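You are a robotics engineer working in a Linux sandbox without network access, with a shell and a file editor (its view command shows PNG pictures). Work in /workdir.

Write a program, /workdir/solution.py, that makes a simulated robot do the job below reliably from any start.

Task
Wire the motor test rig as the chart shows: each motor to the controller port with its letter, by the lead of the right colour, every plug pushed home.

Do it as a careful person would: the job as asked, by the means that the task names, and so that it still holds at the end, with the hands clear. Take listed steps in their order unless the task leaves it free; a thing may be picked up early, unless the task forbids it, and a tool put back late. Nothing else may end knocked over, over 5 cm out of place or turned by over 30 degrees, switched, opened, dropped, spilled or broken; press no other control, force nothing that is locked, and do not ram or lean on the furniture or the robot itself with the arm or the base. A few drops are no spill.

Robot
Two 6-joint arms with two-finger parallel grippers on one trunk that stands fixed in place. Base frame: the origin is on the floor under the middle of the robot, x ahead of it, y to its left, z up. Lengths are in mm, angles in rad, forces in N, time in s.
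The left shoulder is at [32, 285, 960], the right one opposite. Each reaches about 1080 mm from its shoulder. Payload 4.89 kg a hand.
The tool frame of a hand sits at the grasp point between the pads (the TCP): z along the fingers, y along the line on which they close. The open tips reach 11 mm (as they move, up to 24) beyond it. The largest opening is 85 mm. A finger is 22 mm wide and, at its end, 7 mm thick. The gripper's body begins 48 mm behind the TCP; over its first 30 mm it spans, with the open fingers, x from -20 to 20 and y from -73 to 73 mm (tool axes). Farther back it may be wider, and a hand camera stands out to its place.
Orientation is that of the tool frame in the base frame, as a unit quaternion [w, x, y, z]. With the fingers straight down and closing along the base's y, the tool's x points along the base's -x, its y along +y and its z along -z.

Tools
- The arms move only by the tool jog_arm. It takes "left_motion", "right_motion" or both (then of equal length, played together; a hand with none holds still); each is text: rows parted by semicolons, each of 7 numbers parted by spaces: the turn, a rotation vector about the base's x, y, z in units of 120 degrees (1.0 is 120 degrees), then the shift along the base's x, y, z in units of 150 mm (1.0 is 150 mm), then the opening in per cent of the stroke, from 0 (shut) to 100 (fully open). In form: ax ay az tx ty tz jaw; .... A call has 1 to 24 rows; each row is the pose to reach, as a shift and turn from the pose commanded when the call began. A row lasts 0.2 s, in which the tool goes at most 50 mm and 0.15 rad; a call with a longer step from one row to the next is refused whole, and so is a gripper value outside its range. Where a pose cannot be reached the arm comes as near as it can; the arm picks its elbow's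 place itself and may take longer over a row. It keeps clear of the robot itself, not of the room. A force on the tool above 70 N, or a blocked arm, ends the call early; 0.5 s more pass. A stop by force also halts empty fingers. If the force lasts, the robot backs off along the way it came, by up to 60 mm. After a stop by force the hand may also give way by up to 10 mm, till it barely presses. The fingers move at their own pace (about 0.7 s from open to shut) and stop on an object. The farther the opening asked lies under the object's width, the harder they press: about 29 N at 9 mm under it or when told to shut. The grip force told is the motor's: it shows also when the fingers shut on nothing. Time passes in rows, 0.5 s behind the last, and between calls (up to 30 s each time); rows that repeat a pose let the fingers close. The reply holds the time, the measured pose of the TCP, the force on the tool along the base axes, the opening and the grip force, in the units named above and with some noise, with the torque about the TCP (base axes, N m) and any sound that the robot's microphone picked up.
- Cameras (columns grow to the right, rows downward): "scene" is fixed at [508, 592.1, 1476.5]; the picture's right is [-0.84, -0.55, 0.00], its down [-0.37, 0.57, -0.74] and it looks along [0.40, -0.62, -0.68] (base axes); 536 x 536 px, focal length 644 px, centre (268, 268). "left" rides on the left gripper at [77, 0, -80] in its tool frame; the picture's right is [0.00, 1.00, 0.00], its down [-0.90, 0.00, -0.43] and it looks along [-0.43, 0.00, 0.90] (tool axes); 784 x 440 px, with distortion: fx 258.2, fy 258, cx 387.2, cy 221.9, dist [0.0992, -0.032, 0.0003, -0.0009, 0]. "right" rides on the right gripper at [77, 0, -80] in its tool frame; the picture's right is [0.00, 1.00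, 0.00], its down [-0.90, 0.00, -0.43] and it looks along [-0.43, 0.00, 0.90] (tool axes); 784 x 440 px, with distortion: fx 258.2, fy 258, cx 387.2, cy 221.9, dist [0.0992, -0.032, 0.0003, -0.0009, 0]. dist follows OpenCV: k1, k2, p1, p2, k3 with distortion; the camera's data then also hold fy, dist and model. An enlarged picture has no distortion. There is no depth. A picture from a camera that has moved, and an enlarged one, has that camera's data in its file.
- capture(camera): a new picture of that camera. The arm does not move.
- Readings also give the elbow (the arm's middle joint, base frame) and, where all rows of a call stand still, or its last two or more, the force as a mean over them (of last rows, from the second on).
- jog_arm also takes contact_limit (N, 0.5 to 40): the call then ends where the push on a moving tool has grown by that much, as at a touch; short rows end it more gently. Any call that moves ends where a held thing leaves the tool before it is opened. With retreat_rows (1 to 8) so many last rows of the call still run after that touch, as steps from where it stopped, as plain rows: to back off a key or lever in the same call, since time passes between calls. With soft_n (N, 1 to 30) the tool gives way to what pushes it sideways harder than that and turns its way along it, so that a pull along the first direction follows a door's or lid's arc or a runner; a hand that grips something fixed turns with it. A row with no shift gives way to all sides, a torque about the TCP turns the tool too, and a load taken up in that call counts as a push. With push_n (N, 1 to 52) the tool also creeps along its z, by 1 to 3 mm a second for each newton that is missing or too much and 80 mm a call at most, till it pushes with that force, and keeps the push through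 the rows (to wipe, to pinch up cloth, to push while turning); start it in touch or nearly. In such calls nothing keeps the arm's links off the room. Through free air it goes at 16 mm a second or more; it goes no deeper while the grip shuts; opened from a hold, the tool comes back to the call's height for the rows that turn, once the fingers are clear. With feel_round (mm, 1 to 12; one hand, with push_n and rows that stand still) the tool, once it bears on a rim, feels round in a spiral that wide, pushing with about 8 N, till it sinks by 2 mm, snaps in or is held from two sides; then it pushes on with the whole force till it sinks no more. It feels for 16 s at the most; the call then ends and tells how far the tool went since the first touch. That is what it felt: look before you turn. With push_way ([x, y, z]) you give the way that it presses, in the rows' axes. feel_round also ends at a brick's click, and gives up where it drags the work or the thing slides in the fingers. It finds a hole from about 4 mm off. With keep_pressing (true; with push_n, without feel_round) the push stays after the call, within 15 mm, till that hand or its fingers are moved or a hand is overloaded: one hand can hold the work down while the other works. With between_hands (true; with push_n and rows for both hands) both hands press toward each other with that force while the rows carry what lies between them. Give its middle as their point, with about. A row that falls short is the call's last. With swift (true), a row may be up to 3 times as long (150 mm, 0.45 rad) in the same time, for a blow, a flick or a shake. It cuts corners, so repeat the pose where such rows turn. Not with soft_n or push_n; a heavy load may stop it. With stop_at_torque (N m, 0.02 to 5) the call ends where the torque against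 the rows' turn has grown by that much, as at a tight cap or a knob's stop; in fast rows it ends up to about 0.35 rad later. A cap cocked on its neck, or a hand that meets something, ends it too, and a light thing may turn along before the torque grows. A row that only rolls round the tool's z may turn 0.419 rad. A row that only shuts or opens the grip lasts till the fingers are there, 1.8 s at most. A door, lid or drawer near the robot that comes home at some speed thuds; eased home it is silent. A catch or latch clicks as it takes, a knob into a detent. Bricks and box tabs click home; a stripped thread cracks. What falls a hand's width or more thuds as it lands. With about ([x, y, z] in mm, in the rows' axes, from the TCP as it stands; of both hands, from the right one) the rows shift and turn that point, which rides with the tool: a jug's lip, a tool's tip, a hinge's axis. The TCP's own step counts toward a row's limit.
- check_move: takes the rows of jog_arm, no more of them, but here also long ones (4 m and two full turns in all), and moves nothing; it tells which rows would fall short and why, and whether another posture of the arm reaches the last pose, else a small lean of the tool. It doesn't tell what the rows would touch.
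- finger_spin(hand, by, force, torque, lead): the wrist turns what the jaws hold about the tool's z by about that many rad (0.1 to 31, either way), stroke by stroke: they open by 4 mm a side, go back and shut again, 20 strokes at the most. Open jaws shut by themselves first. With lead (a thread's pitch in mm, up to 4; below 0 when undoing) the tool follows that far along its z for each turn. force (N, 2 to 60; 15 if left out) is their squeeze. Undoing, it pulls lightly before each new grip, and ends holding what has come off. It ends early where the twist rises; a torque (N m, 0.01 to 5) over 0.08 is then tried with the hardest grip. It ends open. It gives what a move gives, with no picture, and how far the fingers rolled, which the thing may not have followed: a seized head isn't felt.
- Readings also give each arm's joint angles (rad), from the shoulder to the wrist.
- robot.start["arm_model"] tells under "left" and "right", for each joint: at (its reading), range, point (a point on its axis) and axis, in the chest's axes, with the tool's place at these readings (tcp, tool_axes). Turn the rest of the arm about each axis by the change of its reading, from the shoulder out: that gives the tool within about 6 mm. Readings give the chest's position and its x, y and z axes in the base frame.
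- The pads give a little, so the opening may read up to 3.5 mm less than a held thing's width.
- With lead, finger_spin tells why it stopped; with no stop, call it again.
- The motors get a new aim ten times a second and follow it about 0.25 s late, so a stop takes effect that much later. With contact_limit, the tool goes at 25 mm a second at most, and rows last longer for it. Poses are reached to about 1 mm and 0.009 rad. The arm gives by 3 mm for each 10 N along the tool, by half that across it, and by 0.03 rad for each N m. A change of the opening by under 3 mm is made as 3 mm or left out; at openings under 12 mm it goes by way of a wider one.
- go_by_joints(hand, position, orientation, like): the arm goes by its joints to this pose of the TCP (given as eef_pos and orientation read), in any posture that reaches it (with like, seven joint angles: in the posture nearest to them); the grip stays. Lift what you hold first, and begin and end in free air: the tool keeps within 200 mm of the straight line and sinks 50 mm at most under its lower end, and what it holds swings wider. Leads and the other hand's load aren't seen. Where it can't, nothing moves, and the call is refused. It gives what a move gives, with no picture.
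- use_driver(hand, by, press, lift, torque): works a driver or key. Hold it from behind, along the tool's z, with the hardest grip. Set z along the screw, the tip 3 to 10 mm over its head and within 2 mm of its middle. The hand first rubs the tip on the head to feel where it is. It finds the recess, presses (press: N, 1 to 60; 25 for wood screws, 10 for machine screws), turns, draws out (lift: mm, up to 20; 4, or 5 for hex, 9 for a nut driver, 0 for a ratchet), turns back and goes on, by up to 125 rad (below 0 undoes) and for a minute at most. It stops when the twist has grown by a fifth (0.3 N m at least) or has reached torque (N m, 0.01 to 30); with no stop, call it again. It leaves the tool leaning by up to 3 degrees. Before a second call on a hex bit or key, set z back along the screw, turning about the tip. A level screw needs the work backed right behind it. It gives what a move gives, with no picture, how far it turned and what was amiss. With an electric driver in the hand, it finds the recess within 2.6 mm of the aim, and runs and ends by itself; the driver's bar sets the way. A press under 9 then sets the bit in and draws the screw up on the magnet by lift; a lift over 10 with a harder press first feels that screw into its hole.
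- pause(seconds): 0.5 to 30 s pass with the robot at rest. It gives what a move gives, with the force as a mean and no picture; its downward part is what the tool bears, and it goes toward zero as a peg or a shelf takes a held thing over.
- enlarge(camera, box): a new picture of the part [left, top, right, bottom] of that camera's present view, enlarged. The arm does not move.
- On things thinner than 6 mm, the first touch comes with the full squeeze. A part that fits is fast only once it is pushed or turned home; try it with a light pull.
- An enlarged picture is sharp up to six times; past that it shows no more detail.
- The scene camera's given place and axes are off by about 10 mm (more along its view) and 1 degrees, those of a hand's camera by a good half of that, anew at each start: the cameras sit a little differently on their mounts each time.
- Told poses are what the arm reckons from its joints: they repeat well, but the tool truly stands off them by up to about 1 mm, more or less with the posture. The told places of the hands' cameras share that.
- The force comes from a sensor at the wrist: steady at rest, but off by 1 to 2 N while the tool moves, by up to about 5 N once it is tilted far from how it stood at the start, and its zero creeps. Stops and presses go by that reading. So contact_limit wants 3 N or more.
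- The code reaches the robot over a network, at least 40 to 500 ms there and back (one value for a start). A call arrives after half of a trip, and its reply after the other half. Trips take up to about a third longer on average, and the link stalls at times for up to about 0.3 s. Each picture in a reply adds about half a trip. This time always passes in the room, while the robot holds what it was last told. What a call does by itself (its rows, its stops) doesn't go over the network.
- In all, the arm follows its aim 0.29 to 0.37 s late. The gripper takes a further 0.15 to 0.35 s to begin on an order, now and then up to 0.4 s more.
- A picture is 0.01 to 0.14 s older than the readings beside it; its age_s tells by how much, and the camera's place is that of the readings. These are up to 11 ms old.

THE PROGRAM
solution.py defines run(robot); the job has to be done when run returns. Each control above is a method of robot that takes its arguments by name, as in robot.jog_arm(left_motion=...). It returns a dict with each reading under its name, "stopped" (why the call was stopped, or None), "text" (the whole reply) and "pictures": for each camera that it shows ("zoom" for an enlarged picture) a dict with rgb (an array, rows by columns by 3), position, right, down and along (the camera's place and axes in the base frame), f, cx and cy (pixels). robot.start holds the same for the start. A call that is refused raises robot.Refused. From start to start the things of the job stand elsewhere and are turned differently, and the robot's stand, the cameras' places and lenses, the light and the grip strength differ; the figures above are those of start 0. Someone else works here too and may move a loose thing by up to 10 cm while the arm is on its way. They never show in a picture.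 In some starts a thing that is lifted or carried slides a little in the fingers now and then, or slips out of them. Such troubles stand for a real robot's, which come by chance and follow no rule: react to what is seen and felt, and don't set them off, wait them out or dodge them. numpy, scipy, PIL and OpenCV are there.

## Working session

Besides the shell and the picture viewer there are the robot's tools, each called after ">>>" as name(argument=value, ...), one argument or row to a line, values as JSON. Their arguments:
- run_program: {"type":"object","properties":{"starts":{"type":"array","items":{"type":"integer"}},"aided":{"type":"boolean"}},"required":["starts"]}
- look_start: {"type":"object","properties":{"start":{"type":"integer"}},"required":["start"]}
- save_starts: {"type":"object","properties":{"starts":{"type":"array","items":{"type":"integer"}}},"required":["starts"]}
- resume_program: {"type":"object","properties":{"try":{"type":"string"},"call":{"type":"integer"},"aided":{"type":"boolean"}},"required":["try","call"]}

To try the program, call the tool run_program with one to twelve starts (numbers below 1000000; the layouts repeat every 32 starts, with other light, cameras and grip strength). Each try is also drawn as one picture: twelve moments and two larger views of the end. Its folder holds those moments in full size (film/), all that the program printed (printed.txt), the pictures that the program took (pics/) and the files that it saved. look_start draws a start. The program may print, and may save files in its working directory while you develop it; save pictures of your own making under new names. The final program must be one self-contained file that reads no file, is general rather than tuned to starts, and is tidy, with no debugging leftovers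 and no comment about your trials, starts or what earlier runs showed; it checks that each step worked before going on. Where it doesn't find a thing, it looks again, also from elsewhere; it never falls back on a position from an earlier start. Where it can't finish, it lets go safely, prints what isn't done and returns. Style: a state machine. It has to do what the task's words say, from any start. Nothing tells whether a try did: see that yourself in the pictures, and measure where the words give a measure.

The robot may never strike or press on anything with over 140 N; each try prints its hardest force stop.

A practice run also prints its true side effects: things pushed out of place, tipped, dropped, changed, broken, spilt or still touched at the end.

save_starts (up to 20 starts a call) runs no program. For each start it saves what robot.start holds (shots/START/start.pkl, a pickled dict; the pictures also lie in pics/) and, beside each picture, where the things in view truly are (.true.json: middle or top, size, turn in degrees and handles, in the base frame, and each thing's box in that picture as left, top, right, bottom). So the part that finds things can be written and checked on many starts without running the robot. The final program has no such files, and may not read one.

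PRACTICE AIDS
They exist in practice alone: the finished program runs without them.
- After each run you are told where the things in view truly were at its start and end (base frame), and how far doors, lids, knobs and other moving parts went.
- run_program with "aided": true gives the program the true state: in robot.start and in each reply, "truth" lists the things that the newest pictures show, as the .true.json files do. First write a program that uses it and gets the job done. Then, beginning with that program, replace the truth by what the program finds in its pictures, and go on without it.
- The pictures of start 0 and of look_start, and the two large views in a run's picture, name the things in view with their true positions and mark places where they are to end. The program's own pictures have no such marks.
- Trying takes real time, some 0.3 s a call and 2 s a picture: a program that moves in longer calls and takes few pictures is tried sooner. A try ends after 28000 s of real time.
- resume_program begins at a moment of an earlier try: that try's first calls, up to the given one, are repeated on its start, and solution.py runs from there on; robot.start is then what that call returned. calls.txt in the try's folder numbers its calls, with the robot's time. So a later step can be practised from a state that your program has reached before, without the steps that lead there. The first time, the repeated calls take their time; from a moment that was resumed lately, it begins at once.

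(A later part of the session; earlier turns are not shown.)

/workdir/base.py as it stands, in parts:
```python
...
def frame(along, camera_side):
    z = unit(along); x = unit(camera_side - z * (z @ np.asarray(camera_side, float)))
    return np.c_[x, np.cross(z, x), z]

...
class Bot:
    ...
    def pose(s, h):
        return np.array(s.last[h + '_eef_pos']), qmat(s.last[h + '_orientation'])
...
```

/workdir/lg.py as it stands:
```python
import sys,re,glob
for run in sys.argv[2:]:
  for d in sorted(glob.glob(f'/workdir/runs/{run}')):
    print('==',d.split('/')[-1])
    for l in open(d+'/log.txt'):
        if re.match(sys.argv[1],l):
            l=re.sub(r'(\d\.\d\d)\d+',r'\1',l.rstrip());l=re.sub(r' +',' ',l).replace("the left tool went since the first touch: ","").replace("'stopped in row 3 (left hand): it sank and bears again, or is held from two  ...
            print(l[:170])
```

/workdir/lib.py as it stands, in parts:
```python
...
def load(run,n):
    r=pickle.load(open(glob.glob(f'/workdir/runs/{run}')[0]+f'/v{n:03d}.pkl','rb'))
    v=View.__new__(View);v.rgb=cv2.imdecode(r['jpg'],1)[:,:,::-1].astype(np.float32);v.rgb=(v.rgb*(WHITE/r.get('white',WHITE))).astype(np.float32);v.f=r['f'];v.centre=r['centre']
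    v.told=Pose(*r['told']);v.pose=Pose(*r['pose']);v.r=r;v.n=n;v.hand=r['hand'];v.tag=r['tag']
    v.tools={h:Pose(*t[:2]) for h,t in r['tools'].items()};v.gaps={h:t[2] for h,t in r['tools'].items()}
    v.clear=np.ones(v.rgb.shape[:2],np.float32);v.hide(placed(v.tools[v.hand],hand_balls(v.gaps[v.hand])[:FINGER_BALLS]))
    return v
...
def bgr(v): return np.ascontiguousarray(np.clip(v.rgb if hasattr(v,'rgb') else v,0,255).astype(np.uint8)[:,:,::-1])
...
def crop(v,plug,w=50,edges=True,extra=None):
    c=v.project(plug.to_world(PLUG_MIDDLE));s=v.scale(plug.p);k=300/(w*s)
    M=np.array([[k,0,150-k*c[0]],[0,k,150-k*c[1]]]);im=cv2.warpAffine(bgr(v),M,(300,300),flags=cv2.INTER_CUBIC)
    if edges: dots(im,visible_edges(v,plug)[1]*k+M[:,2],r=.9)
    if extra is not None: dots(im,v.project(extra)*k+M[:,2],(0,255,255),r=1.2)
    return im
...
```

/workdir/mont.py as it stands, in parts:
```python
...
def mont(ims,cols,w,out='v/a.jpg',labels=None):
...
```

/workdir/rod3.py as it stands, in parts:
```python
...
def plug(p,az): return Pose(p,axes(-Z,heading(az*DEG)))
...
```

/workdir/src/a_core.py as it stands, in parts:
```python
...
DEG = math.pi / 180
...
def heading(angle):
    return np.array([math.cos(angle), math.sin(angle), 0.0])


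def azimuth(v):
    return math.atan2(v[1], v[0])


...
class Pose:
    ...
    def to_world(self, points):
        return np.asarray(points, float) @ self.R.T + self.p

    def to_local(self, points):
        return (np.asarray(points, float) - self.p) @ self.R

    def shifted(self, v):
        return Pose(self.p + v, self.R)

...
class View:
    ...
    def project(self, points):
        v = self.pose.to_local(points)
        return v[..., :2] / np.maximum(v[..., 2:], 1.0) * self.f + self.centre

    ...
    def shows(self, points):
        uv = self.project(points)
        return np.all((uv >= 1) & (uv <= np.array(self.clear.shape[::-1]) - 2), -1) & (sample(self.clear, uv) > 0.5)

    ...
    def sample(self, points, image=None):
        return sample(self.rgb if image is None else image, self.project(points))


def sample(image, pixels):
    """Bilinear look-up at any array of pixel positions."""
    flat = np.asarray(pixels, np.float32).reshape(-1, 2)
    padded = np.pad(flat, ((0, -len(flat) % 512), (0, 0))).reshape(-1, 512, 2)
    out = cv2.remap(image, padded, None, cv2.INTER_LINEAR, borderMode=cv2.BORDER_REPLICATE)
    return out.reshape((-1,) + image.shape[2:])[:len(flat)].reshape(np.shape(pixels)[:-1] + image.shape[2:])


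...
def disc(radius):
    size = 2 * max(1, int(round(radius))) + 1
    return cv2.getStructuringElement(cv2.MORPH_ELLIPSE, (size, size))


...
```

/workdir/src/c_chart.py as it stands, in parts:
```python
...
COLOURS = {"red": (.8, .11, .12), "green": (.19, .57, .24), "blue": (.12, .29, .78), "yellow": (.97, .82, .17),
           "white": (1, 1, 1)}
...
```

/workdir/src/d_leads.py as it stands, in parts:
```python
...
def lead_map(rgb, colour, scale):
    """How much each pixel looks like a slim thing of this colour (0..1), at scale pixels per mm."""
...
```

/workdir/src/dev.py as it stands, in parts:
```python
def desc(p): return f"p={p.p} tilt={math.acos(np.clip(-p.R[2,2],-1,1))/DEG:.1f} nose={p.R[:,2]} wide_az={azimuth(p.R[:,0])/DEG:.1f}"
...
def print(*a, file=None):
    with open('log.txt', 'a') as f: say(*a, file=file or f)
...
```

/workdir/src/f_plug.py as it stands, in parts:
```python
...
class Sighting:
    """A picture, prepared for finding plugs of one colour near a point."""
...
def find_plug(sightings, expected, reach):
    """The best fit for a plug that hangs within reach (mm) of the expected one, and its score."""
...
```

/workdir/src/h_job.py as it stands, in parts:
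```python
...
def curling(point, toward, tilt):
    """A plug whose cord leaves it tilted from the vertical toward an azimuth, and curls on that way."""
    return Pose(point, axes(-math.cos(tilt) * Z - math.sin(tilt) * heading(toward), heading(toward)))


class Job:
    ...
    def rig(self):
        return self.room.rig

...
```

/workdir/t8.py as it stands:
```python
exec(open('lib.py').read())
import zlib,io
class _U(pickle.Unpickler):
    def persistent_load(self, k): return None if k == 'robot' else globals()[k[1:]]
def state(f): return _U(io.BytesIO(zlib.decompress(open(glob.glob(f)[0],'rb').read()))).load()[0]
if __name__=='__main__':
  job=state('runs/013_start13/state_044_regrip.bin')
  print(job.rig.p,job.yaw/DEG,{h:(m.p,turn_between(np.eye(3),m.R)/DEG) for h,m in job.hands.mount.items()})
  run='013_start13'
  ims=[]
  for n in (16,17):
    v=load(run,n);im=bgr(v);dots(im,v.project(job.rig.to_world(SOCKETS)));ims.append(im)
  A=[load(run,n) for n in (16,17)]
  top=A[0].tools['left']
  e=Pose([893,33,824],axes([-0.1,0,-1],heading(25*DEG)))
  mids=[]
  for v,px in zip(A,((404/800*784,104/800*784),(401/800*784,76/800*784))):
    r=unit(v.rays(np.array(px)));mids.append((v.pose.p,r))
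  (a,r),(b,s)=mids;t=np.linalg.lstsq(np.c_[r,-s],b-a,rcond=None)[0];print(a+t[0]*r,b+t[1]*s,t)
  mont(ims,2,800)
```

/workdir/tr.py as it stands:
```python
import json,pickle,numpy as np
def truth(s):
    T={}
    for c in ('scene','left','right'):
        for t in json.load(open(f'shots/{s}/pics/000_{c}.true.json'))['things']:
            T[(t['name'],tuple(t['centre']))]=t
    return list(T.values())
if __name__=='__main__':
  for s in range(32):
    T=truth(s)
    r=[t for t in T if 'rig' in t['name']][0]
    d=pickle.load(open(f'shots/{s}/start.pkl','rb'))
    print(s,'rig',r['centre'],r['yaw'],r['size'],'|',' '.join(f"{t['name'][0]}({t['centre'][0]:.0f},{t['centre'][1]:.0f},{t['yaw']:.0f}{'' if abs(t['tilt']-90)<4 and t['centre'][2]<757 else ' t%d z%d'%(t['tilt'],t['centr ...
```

View /workdir/v/b.jpg

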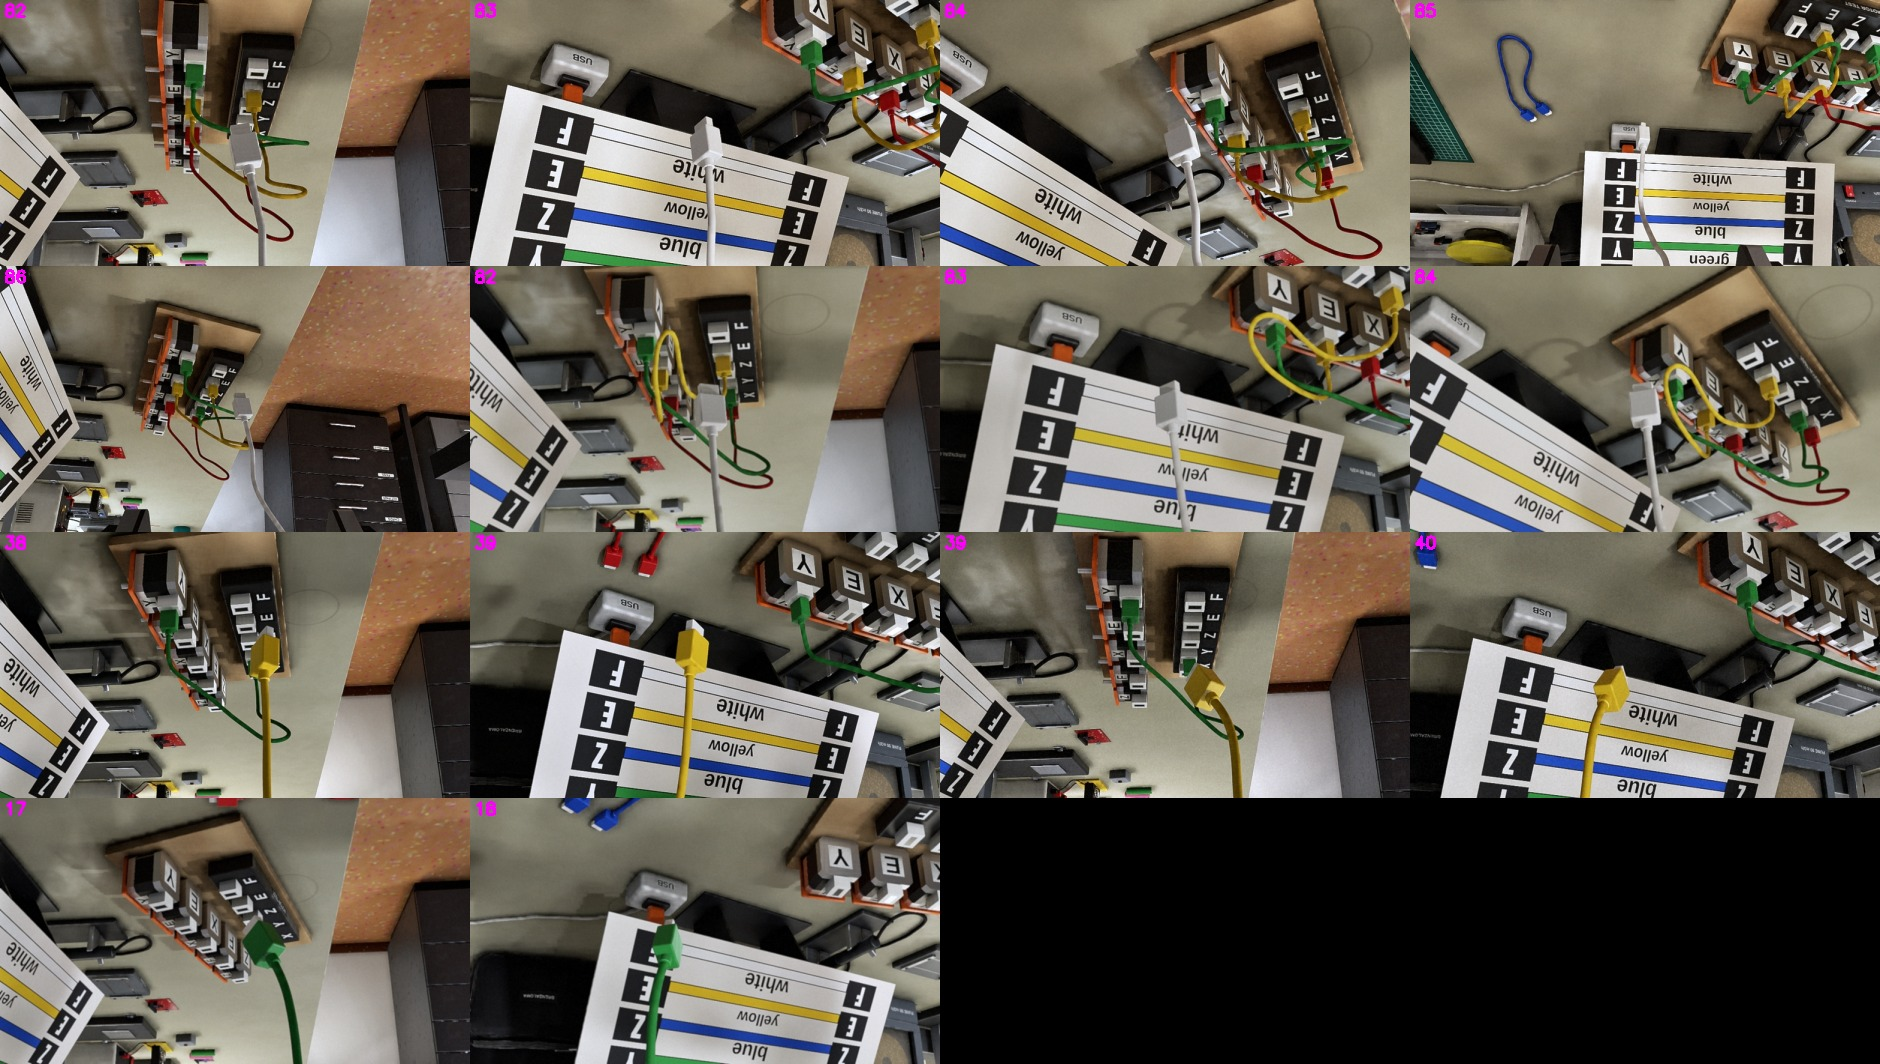

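View /workdir/v/a.jpg

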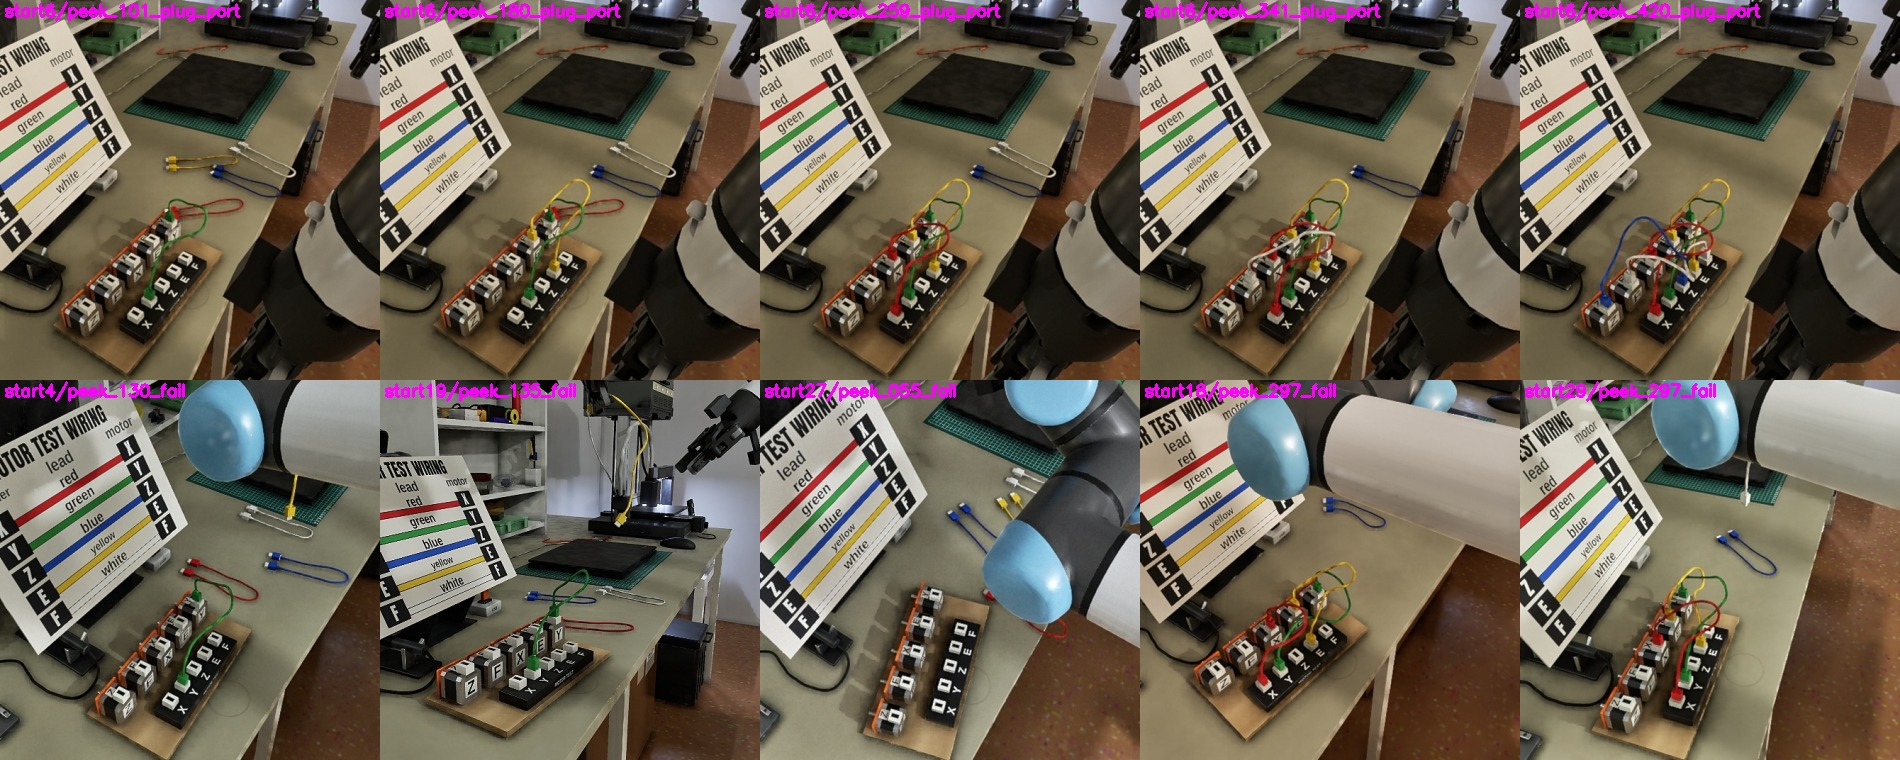

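```bash
cd /workdir && cat k1.py && cat > k7.py <<'E'
exec(open('t8.py').read().split("if __name__")[0])
import re
def cord_points(views, colour, frame, half, step=4.0):
    points = frame.to_world(np.mgrid[tuple(slice(-h, h, step) for h in half)].reshape(3, -1).T)
    votes=np.zeros(len(points))
    for view in views:
        scale = view.scale(frame.p)
        tint = cv2.dilate(lead_map(view.rgb, colour, scale), disc(0.5 * step * scale))
        shown=view.shows(points)
        keep=(view.sample(points, tint) > 0.5)|~shown
        points,votes = points[keep],(votes+shown)[keep]
    return points[votes>=2],votes[votes>=2]
ims=[]
for run in ('025_start6','025_start18','025_start29'):
    job=state(f'runs/{run}/state_*_study_chart.bin');rig=job.rig
    L=[l.split() for l in open(f'runs/{run}/log.txt') if l.startswith('-- choose_lead')]
    for l in L[2:4]:
        n=int(l[6]);V=[load(run,k) for k in (n-2,n-1,n)]
        im=np.zeros((440,500+240,3),np.uint8)
        for c in ('green','yellow','red','white'):
            t=time.time();P,votes=cord_points(V,c,rig@Pose([0,-30,150],np.eye(3)),(170,230,85));P=rig.to_local(P)
            col=[int(255*x) for x in COLOURS[c][::-1]]
            for p,v in zip(P,votes):
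                cv2.circle(im,(int(230-p[1]),int(220-p[0])),2 if v==3 else 0,col,-1);cv2.circle(im,(int(500+p[2]),int(220-p[0])),2 if v==3 else 0,col,-1)
            print(run,n,c,len(P),(votes==3).sum(),round(time.time()-t,2))
        cv2.rectangle(im,(230-146,220-111),(230+146,220+41),(128,128,128))
        ims+=[cv2.resize(bgr(V[0]),(740,440)),cv2.resize(bgr(V[1]),(740,440)),im]
mont(ims[:12],3,560)
E
python k7.py | head -16
```

```text
exec(open('lib.py').read())
from tr import truth
def rigs():
    out=[]
    for s in range(32):
        r=([t for t in truth(s) if 'rig' in t['name']]+[dict(centre=[800,250,783],yaw=-90)])[0]
        yaw=(r['yaw']+90)*DEG;c=np.array(r['centre'],float)
        out.append(Pose(np.r_[(c-35.5*heading(yaw))[:2],750],turn(Z*yaw)))
    return out
class H: opening={'left':30.,'right':3.}
if __name__=='__main__':
  R=rigs()
  print([(int(r.p[0]),int(r.p[1]),int(azimuth(r.R[:,0])/DEG)) for r in R])
  for s in sorted(range(32),key=lambda s:-norm(R[s].p-SHOULDER))[:4]+[min(range(32),key=lambda s:R[s].p[0]),min(range(32),key=lambda s:R[s].p[1])]:
    rig=R[s];room=Room(H,rig);room.chart=Pose(rig.p+[300,-80,200],axes(X,-Y))
    for m in (5,6,7,9):
        A=rig.to_world(SOCKETS[m]);best={}
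        for psi,d,h,az,sl,ls in itertools.product((0,10,20,30,40,50),(170,),(80,),range(50,121,10),(65,80),(48,)):
            plug=Pose(np.r_[(A-d*heading(psi*DEG))[:2],750+h],axes(-Z,-heading(psi*DEG)))
            L=plug@plug_grip(ls*DEG,X)
            Rr=leaning(az*DEG,sl*DEG);Rt=Pose(plug.p+82*Z-Rr@[0,0,12],Rr)
            c=min(room.pair_clearance(L,Rt),room.pair_clearance(L.backed(50),Rt))
            if c>3: best.setdefault((psi,d),[]).append(az)
        print(s,rig.p[:2].round(),m,{k[0]:(min(v),max(v)) for k,v in best.items()})
025_start6 54 green 423 148 0.31
025_start6 54 yellow 1172 483 0.19
025_start6 54 red 25 0 0.46
025_start6 54 white 6813 576 0.17
025_start6 76 green 551 0 0.14
025_start6 76 yellow 1482 0 0.14
025_start6 76 red 953 0 0.15
025_start6 76 white 6012 0 0.18
025_start18 54 green 672 99 0.14
025_start18 54 yellow 1652 40 0.14
025_start18 54 red 34 0 0.14
025_start18 54 white 7259 381 0.17
025_start18 76 green 640 0 0.14
025_start18 76 yellow 1672 0 0.16
025_start18 76 red 1018 0 0.15
025_start18 76 white 7430 3 0.18
```

View /workdir/v/a.jpg

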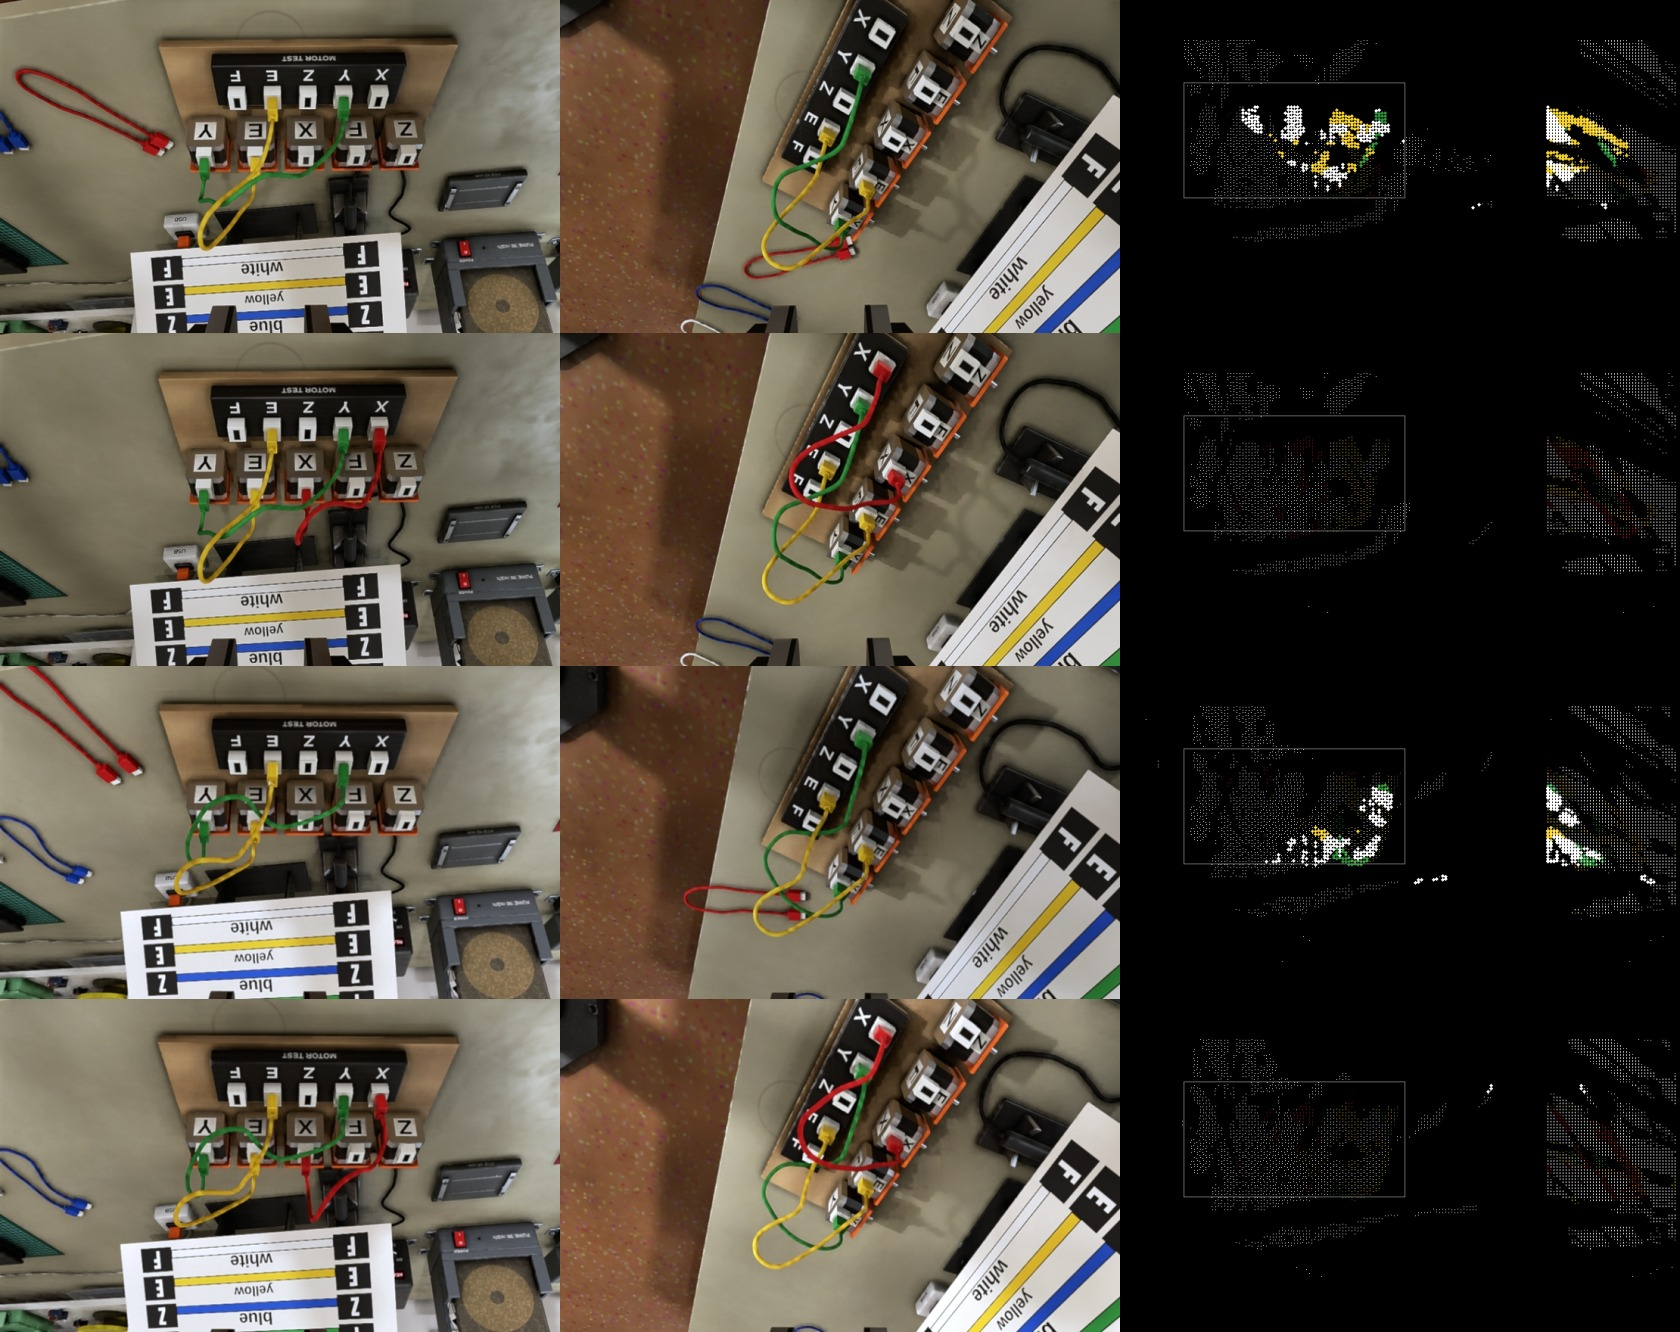

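```bash
cd /workdir && python - <<'E'
exec(open('t8.py').read().split("if __name__")[0])
run='025_start6';job=state(f'runs/{run}/state_*_study_chart.bin');rig=job.rig
for n in (52,53,54,55):
    v=load(run,n);print(n,v.hand,rig.to_local(v.pose.p),v.pose.R[:,2],v.f,v.rgb.shape)
E
grep -c . runs/025_start6/moves.txt; python lg.py 'pushed|backed|rig|held|out' 025_start6 | cut -c1-120 | tail -42
```

```text
52 left [-312.13  -24.72  349.69] [ 0.89 -0.12 -0.43] 568.1 (443, 784, 3)
53 left [-81.07 137.08 463.32] [ 0.24 -0.59 -0.77] 568.1 (443, 784, 3)
54 right [ -28.27 -285.95  309.17] [ 0.46  0.13 -0.88] 427.6 (443, 784, 3)
55 right [  -6.89 -280.16  139.98] [ 0.35  0.23 -0.91] 769.3 (443, 784, 3)
313
held [0.29] [-0.23 0.64 -0.02] [-0.24 0.01 0.11]
rig [ 0.12 -0.07 0. ] -0.05 [0 2 3 4 5 7]
held [0.69] [-0.41 0.03 -0.04] [ 0.2 0.02 -0.08]
pushed [-0.05 0.03 0. ] [-1.9 -1.8 6.7] ['[-2.8, 1.2, -6.4]', 'heard: snap', sank]
backed False [ 0.5 -1.3 1.9]
out [ 1. -1.5 2.4]
held [0.68] [ 0.13 -0.61 1.19] [ 0.14 -0.1 -0.01]
held [0.65] [-0.45 -2.35 -2.05] [ 0.06 -0.03 0. ]
rig [-0.29 0.09 0. ] 0.09 [2 4 7]
held [0.61] [-0.06 1.24 -0.12] [-0.02 -0.21 0.03]
pushed [0.9 0.38 0.59] [-1.2 -1.5 5.2] ['[1.0, 0.4, -6.1]', 'heard: snap', sank]
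backed False [ 1.2 -0.5 0.5]
held [0.47] [-0.57 -1.41 -0.71] [ 0.2 -0.01 -0.07]
rig [ 0.22 -0.14 0. ] 0.05 [0 2 5]
held [0.59] [-0.34 0.03 0.1 ] [0.12 0.03 0.02]
pushed [-0.26 -0.3 0.34] [-1.6 -2.2 5. ] ['[-1.9, -0.9, -5.7]', 'heard: snap', sank]
backed False [ 1.4 -0.8 2.2]
out [ 1.4 -1.1 2.1]
held [0.74] [ 0.41 -0.08 0.38] [-0.1 -0.1 0. ]
held [0.48] [0.29 2.99 1.08] [-0.05 -0.04 -0.01]
rig [-0.14 0.39 0. ] -0.03 [2 4 6]
held [0.64] [ 0.35 0.18 -0.03] [-0. -0.13 -0.02]
pushed [0.45 0.92 0.61] [-2.6 -0.6 5.6] ['[0.7, 0.6, -6.1]', 'heard: snap', sank]
backed False [1.2 0.1 0.3]
held [0.28] [-0.77 -0.03 -0.06] [ 0.22 -0. -0.01]
rig [-0.3 -0.33 0. ] 0.06 [2 4]
held [0.59] [0.31 0.23 1.21] [0.32 0. 0.16]
pushed [-0.07 0.14 0.9 ] [-1.5 -0.9 7. ] ['[-1.8, 0.3, -6.6]', 'heard: snap', sank]
backed False [ 1.5 -0.7 2.5]
out [ 1.2 -0.7 2.2]
held [0.71] [ 0.23 -0.3 -0.08] [-0.04 -0.09 -0.02]
held [0.55] [-0.33 -1.2 -0.84] [-0. -0.08 -0.01]
rig [0.35 0.44 0. ] -0.09 [2 5]
held [0.5] [-0.07 2.44 -0.79] [-0.07 -0.12 -0.01]
pushed [ 0.63 -0.35 0.49] [-3.3 -0.2 4.6] ['[1.3, 1.4, -6.2]', 'heard: snap', sank]
backed False [1.6 0. 1. ]
held [0.46] [0.93 0.61 0.56] [-0.25 -0.01 0.11]
rig [-0.21 -0.46 0. ] 0.0 [2]
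held [0.7] [-0.19 0.29 -0.06] [0.06 0.01 0.03]
pushed [ 0.02 -0.18 -0.03] [-2.2 -1.3 5.2] ['[-1.4, -0.9, -5.9]', 'heard: snap', sank]
backed False [ 1.3 -0.8 2.8]
out [ 1.4 -0.4 2.4]
```

```bash
cd /workdir && grep -h -A3 -E '^-- take_(first|second) white' runs/02[45]_*/log.txt | grep 'plug fit' | cut -c1-50; cat > k8.py <<'E'
exec(open('t8.py').read().split("if __name__")[0])
def cases():
    out=[]
    for f in sorted(glob.glob('runs/02[45]_*/log.txt')):
        run=f.split('/')[1]
        for l in open(f):
            w=l.split()
            if l.startswith('-- pinch_second white'): out.append((run,int(w[4]),int(w[6])))
    return out
if __name__=='__main__':
  ims=[]
  for run,call,n in cases():
    for k in range(3):
        v=load(run,n+k);t=v.r['target'];s=v.scale(t);m=lead_map(v.rgb,'white',s);c=v.project(t).astype(int)
        cut=np.s_[max(0,c[1]-110):c[1]+110,c[0]-110:c[0]+110]
        a=cv2.resize(bgr(v)[cut],(220,220));b=cv2.resize(np.dstack([m[cut]*255]*3).astype(np.uint8),(220,220))
        ims+=[a,b]
  mont(ims,6,220)
E
python k8.py
```

```text
plug fit 1.4525431891606722 (array([0.76, 0.79]), 
plug fit 1.2717003196411696 (array([0.65, 0.79]), 
plug fit 1.4093952403563348 (array([0.69, 0.81]), 
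plug fit 1.2633768765862778 (array([0.64, 0.74]), 
plug fit 1.3717904065068698 (array([0.7 , 0.78]), 
plug fit 1.2605691772285308 (array([0.8 , 0.85]), 
```

View /workdir/v/a.jpg

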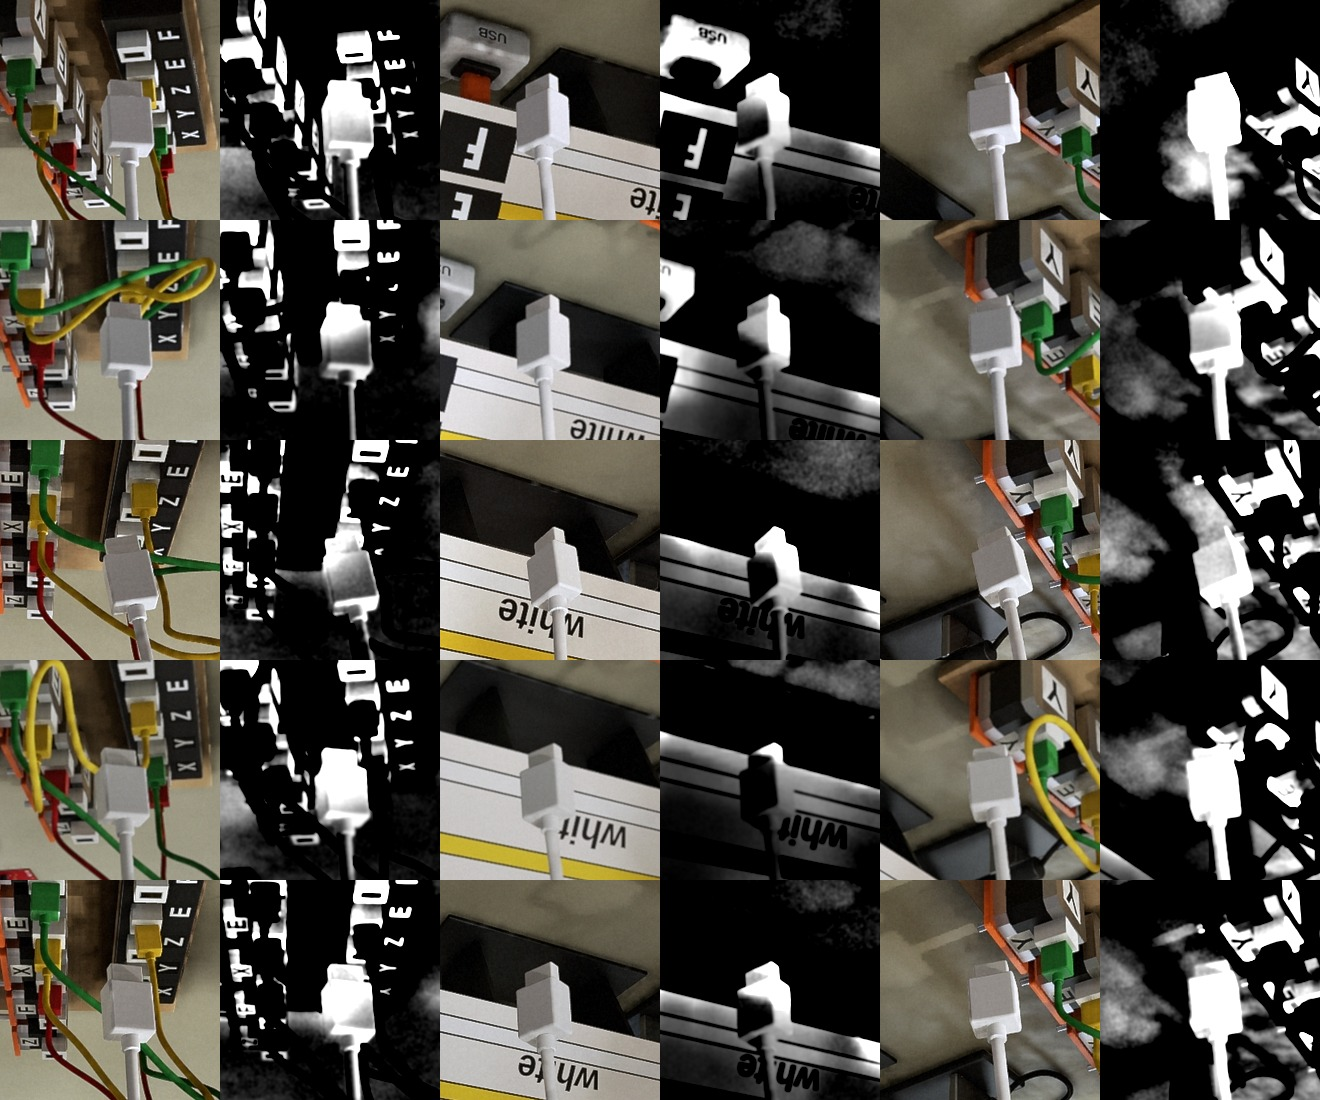

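```bash
cd /workdir && cat > k9.py <<'E'
exec(open('k8.py').read().split("if __name__")[0])
ims=[]
for run,call,n in cases():
    job=state(f'runs/{run}/state_{call:03d}_pinch_second.bin');hands=job.hands
    top = hands.aim["left"] @ job.held["left"]; toward = azimuth(top.R[:, 0])
    e = curling(top.p + 60 * heading(toward) - 240 * Z, toward + math.pi, -14 * DEG)
    S=[Sighting(load(run,n+k),'white',e.p) for k in range(3)]
    for a,b in ((0,1),(0,2),(1,2)):
        t=time.time();fit,m=find_plug([S[a],S[b]],e,45)
        print(run,a,b,round(m,2),fit.agreement,desc(fit.plug.shifted(-top.p))[:40],round(azimuth(fit.plug.R[:,0])/DEG),round(time.time()-t,1))
        ims+=[crop(S[k].view,fit.plug,60) for k in (a,b)]
mont(ims,6,240)
E
python k9.py
```

```text
Traceback (most recent call last):
  File "/workdir/k9.py", line 1, in <module>
    exec(open('k8.py').read().split("if __name__")[0])
    ~~~~^^^^^^^^^^^^^^^^^^^^^^^^^^^^^^^^^^^^^^^^^^^^^^
  File "<string>", line 1
    exec(open('t8.py').read().split("
                                    ^
SyntaxError: unterminated string literal (detected at line 1)
```

```bash
cd /workdir && python - <<'E'
t=open('t8.py').read().split("if __name__")[0]
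open('st.py','w').write(t+'''
def cases(kind):
    import re
    out=[]
    for f in sorted(glob.glob('runs/*/log.txt')):
        run=f.split('/')[1]
        if run<'024': continue
        for l in open(f):
            w=l.split()
            if re.match('-- '+kind,l): out.append((run,int(w[4]),int(w[6]),w[2]))
    return out
''')
k=open('k9.py').read().split('\n',1)[1].replace("for run,call,n in cases():","for run,call,n,_ in cases('pinch_second white'):")
open('k9.py','w').write("exec(open('st.py').read())\n"+k)
E
python k9.py
```

```text
024_start13 0 1 0.82 [0.42 0.48] p=[ -57.79   26.89 -235.93] tilt=11.1 no 59 0.6
024_start13 0 2 0.85 [0.4  0.47] p=[ -57.87   24.46 -237.31] tilt=8.5 nos -22 0.6
024_start13 1 2 0.95 [0.28 0.62] p=[  -9.92   -4.37 -199.36] tilt=55.7 no -64 0.6
024_start2 0 1 0.83 [0.43 0.44] p=[ -56.33   29.03 -235.57] tilt=23.9 no 64 0.6
024_start2 0 2 0.87 [0.42 0.49] p=[ -56.42   32.01 -238.09] tilt=13.2 no -106 0.6
024_start2 1 2 0.85 [0.51 0.53] p=[ -58.37   25.38 -236.2 ] tilt=5.1 nos -15 0.6
025_start18 0 1 0.71 [0.51 0.5 ] p=[ -57.3    29.24 -232.69] tilt=13.4 no -7 0.6
025_start18 0 2 0.84 [0.53 0.36] p=[ -57.26   30.04 -233.41] tilt=15.4 no -1 0.6
025_start18 1 2 0.72 [0.39 0.43] p=[ -57.53   29.04 -228.32] tilt=14.1 no -44 0.6
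025_start29 0 1 0.72 [0.36 0.63] p=[ -27.66  -11.16 -206.26] tilt=23.2 no 12 0.6
025_start29 0 2 0.94 [0.55 0.56] p=[ -49.86   83.62 -261.25] tilt=39.7 no -20 0.7
025_start29 1 2 0.81 [0.46 0.49] p=[ -83.2    63.09 -213.15] tilt=52.6 no -87 0.6
025_start6 0 1 0.86 [0.43 0.5 ] p=[ -56.94   28.01 -233.32] tilt=18.5 no 58 0.6
025_start6 0 2 0.94 [0.45 0.44] p=[ -58.33   26.24 -234.75] tilt=4.3 nos -28 0.6
025_start6 1 2 1.09 [0.65 0.44] p=[ -48.94   32.74 -236.63] tilt=54.8 no 70 0.6
```

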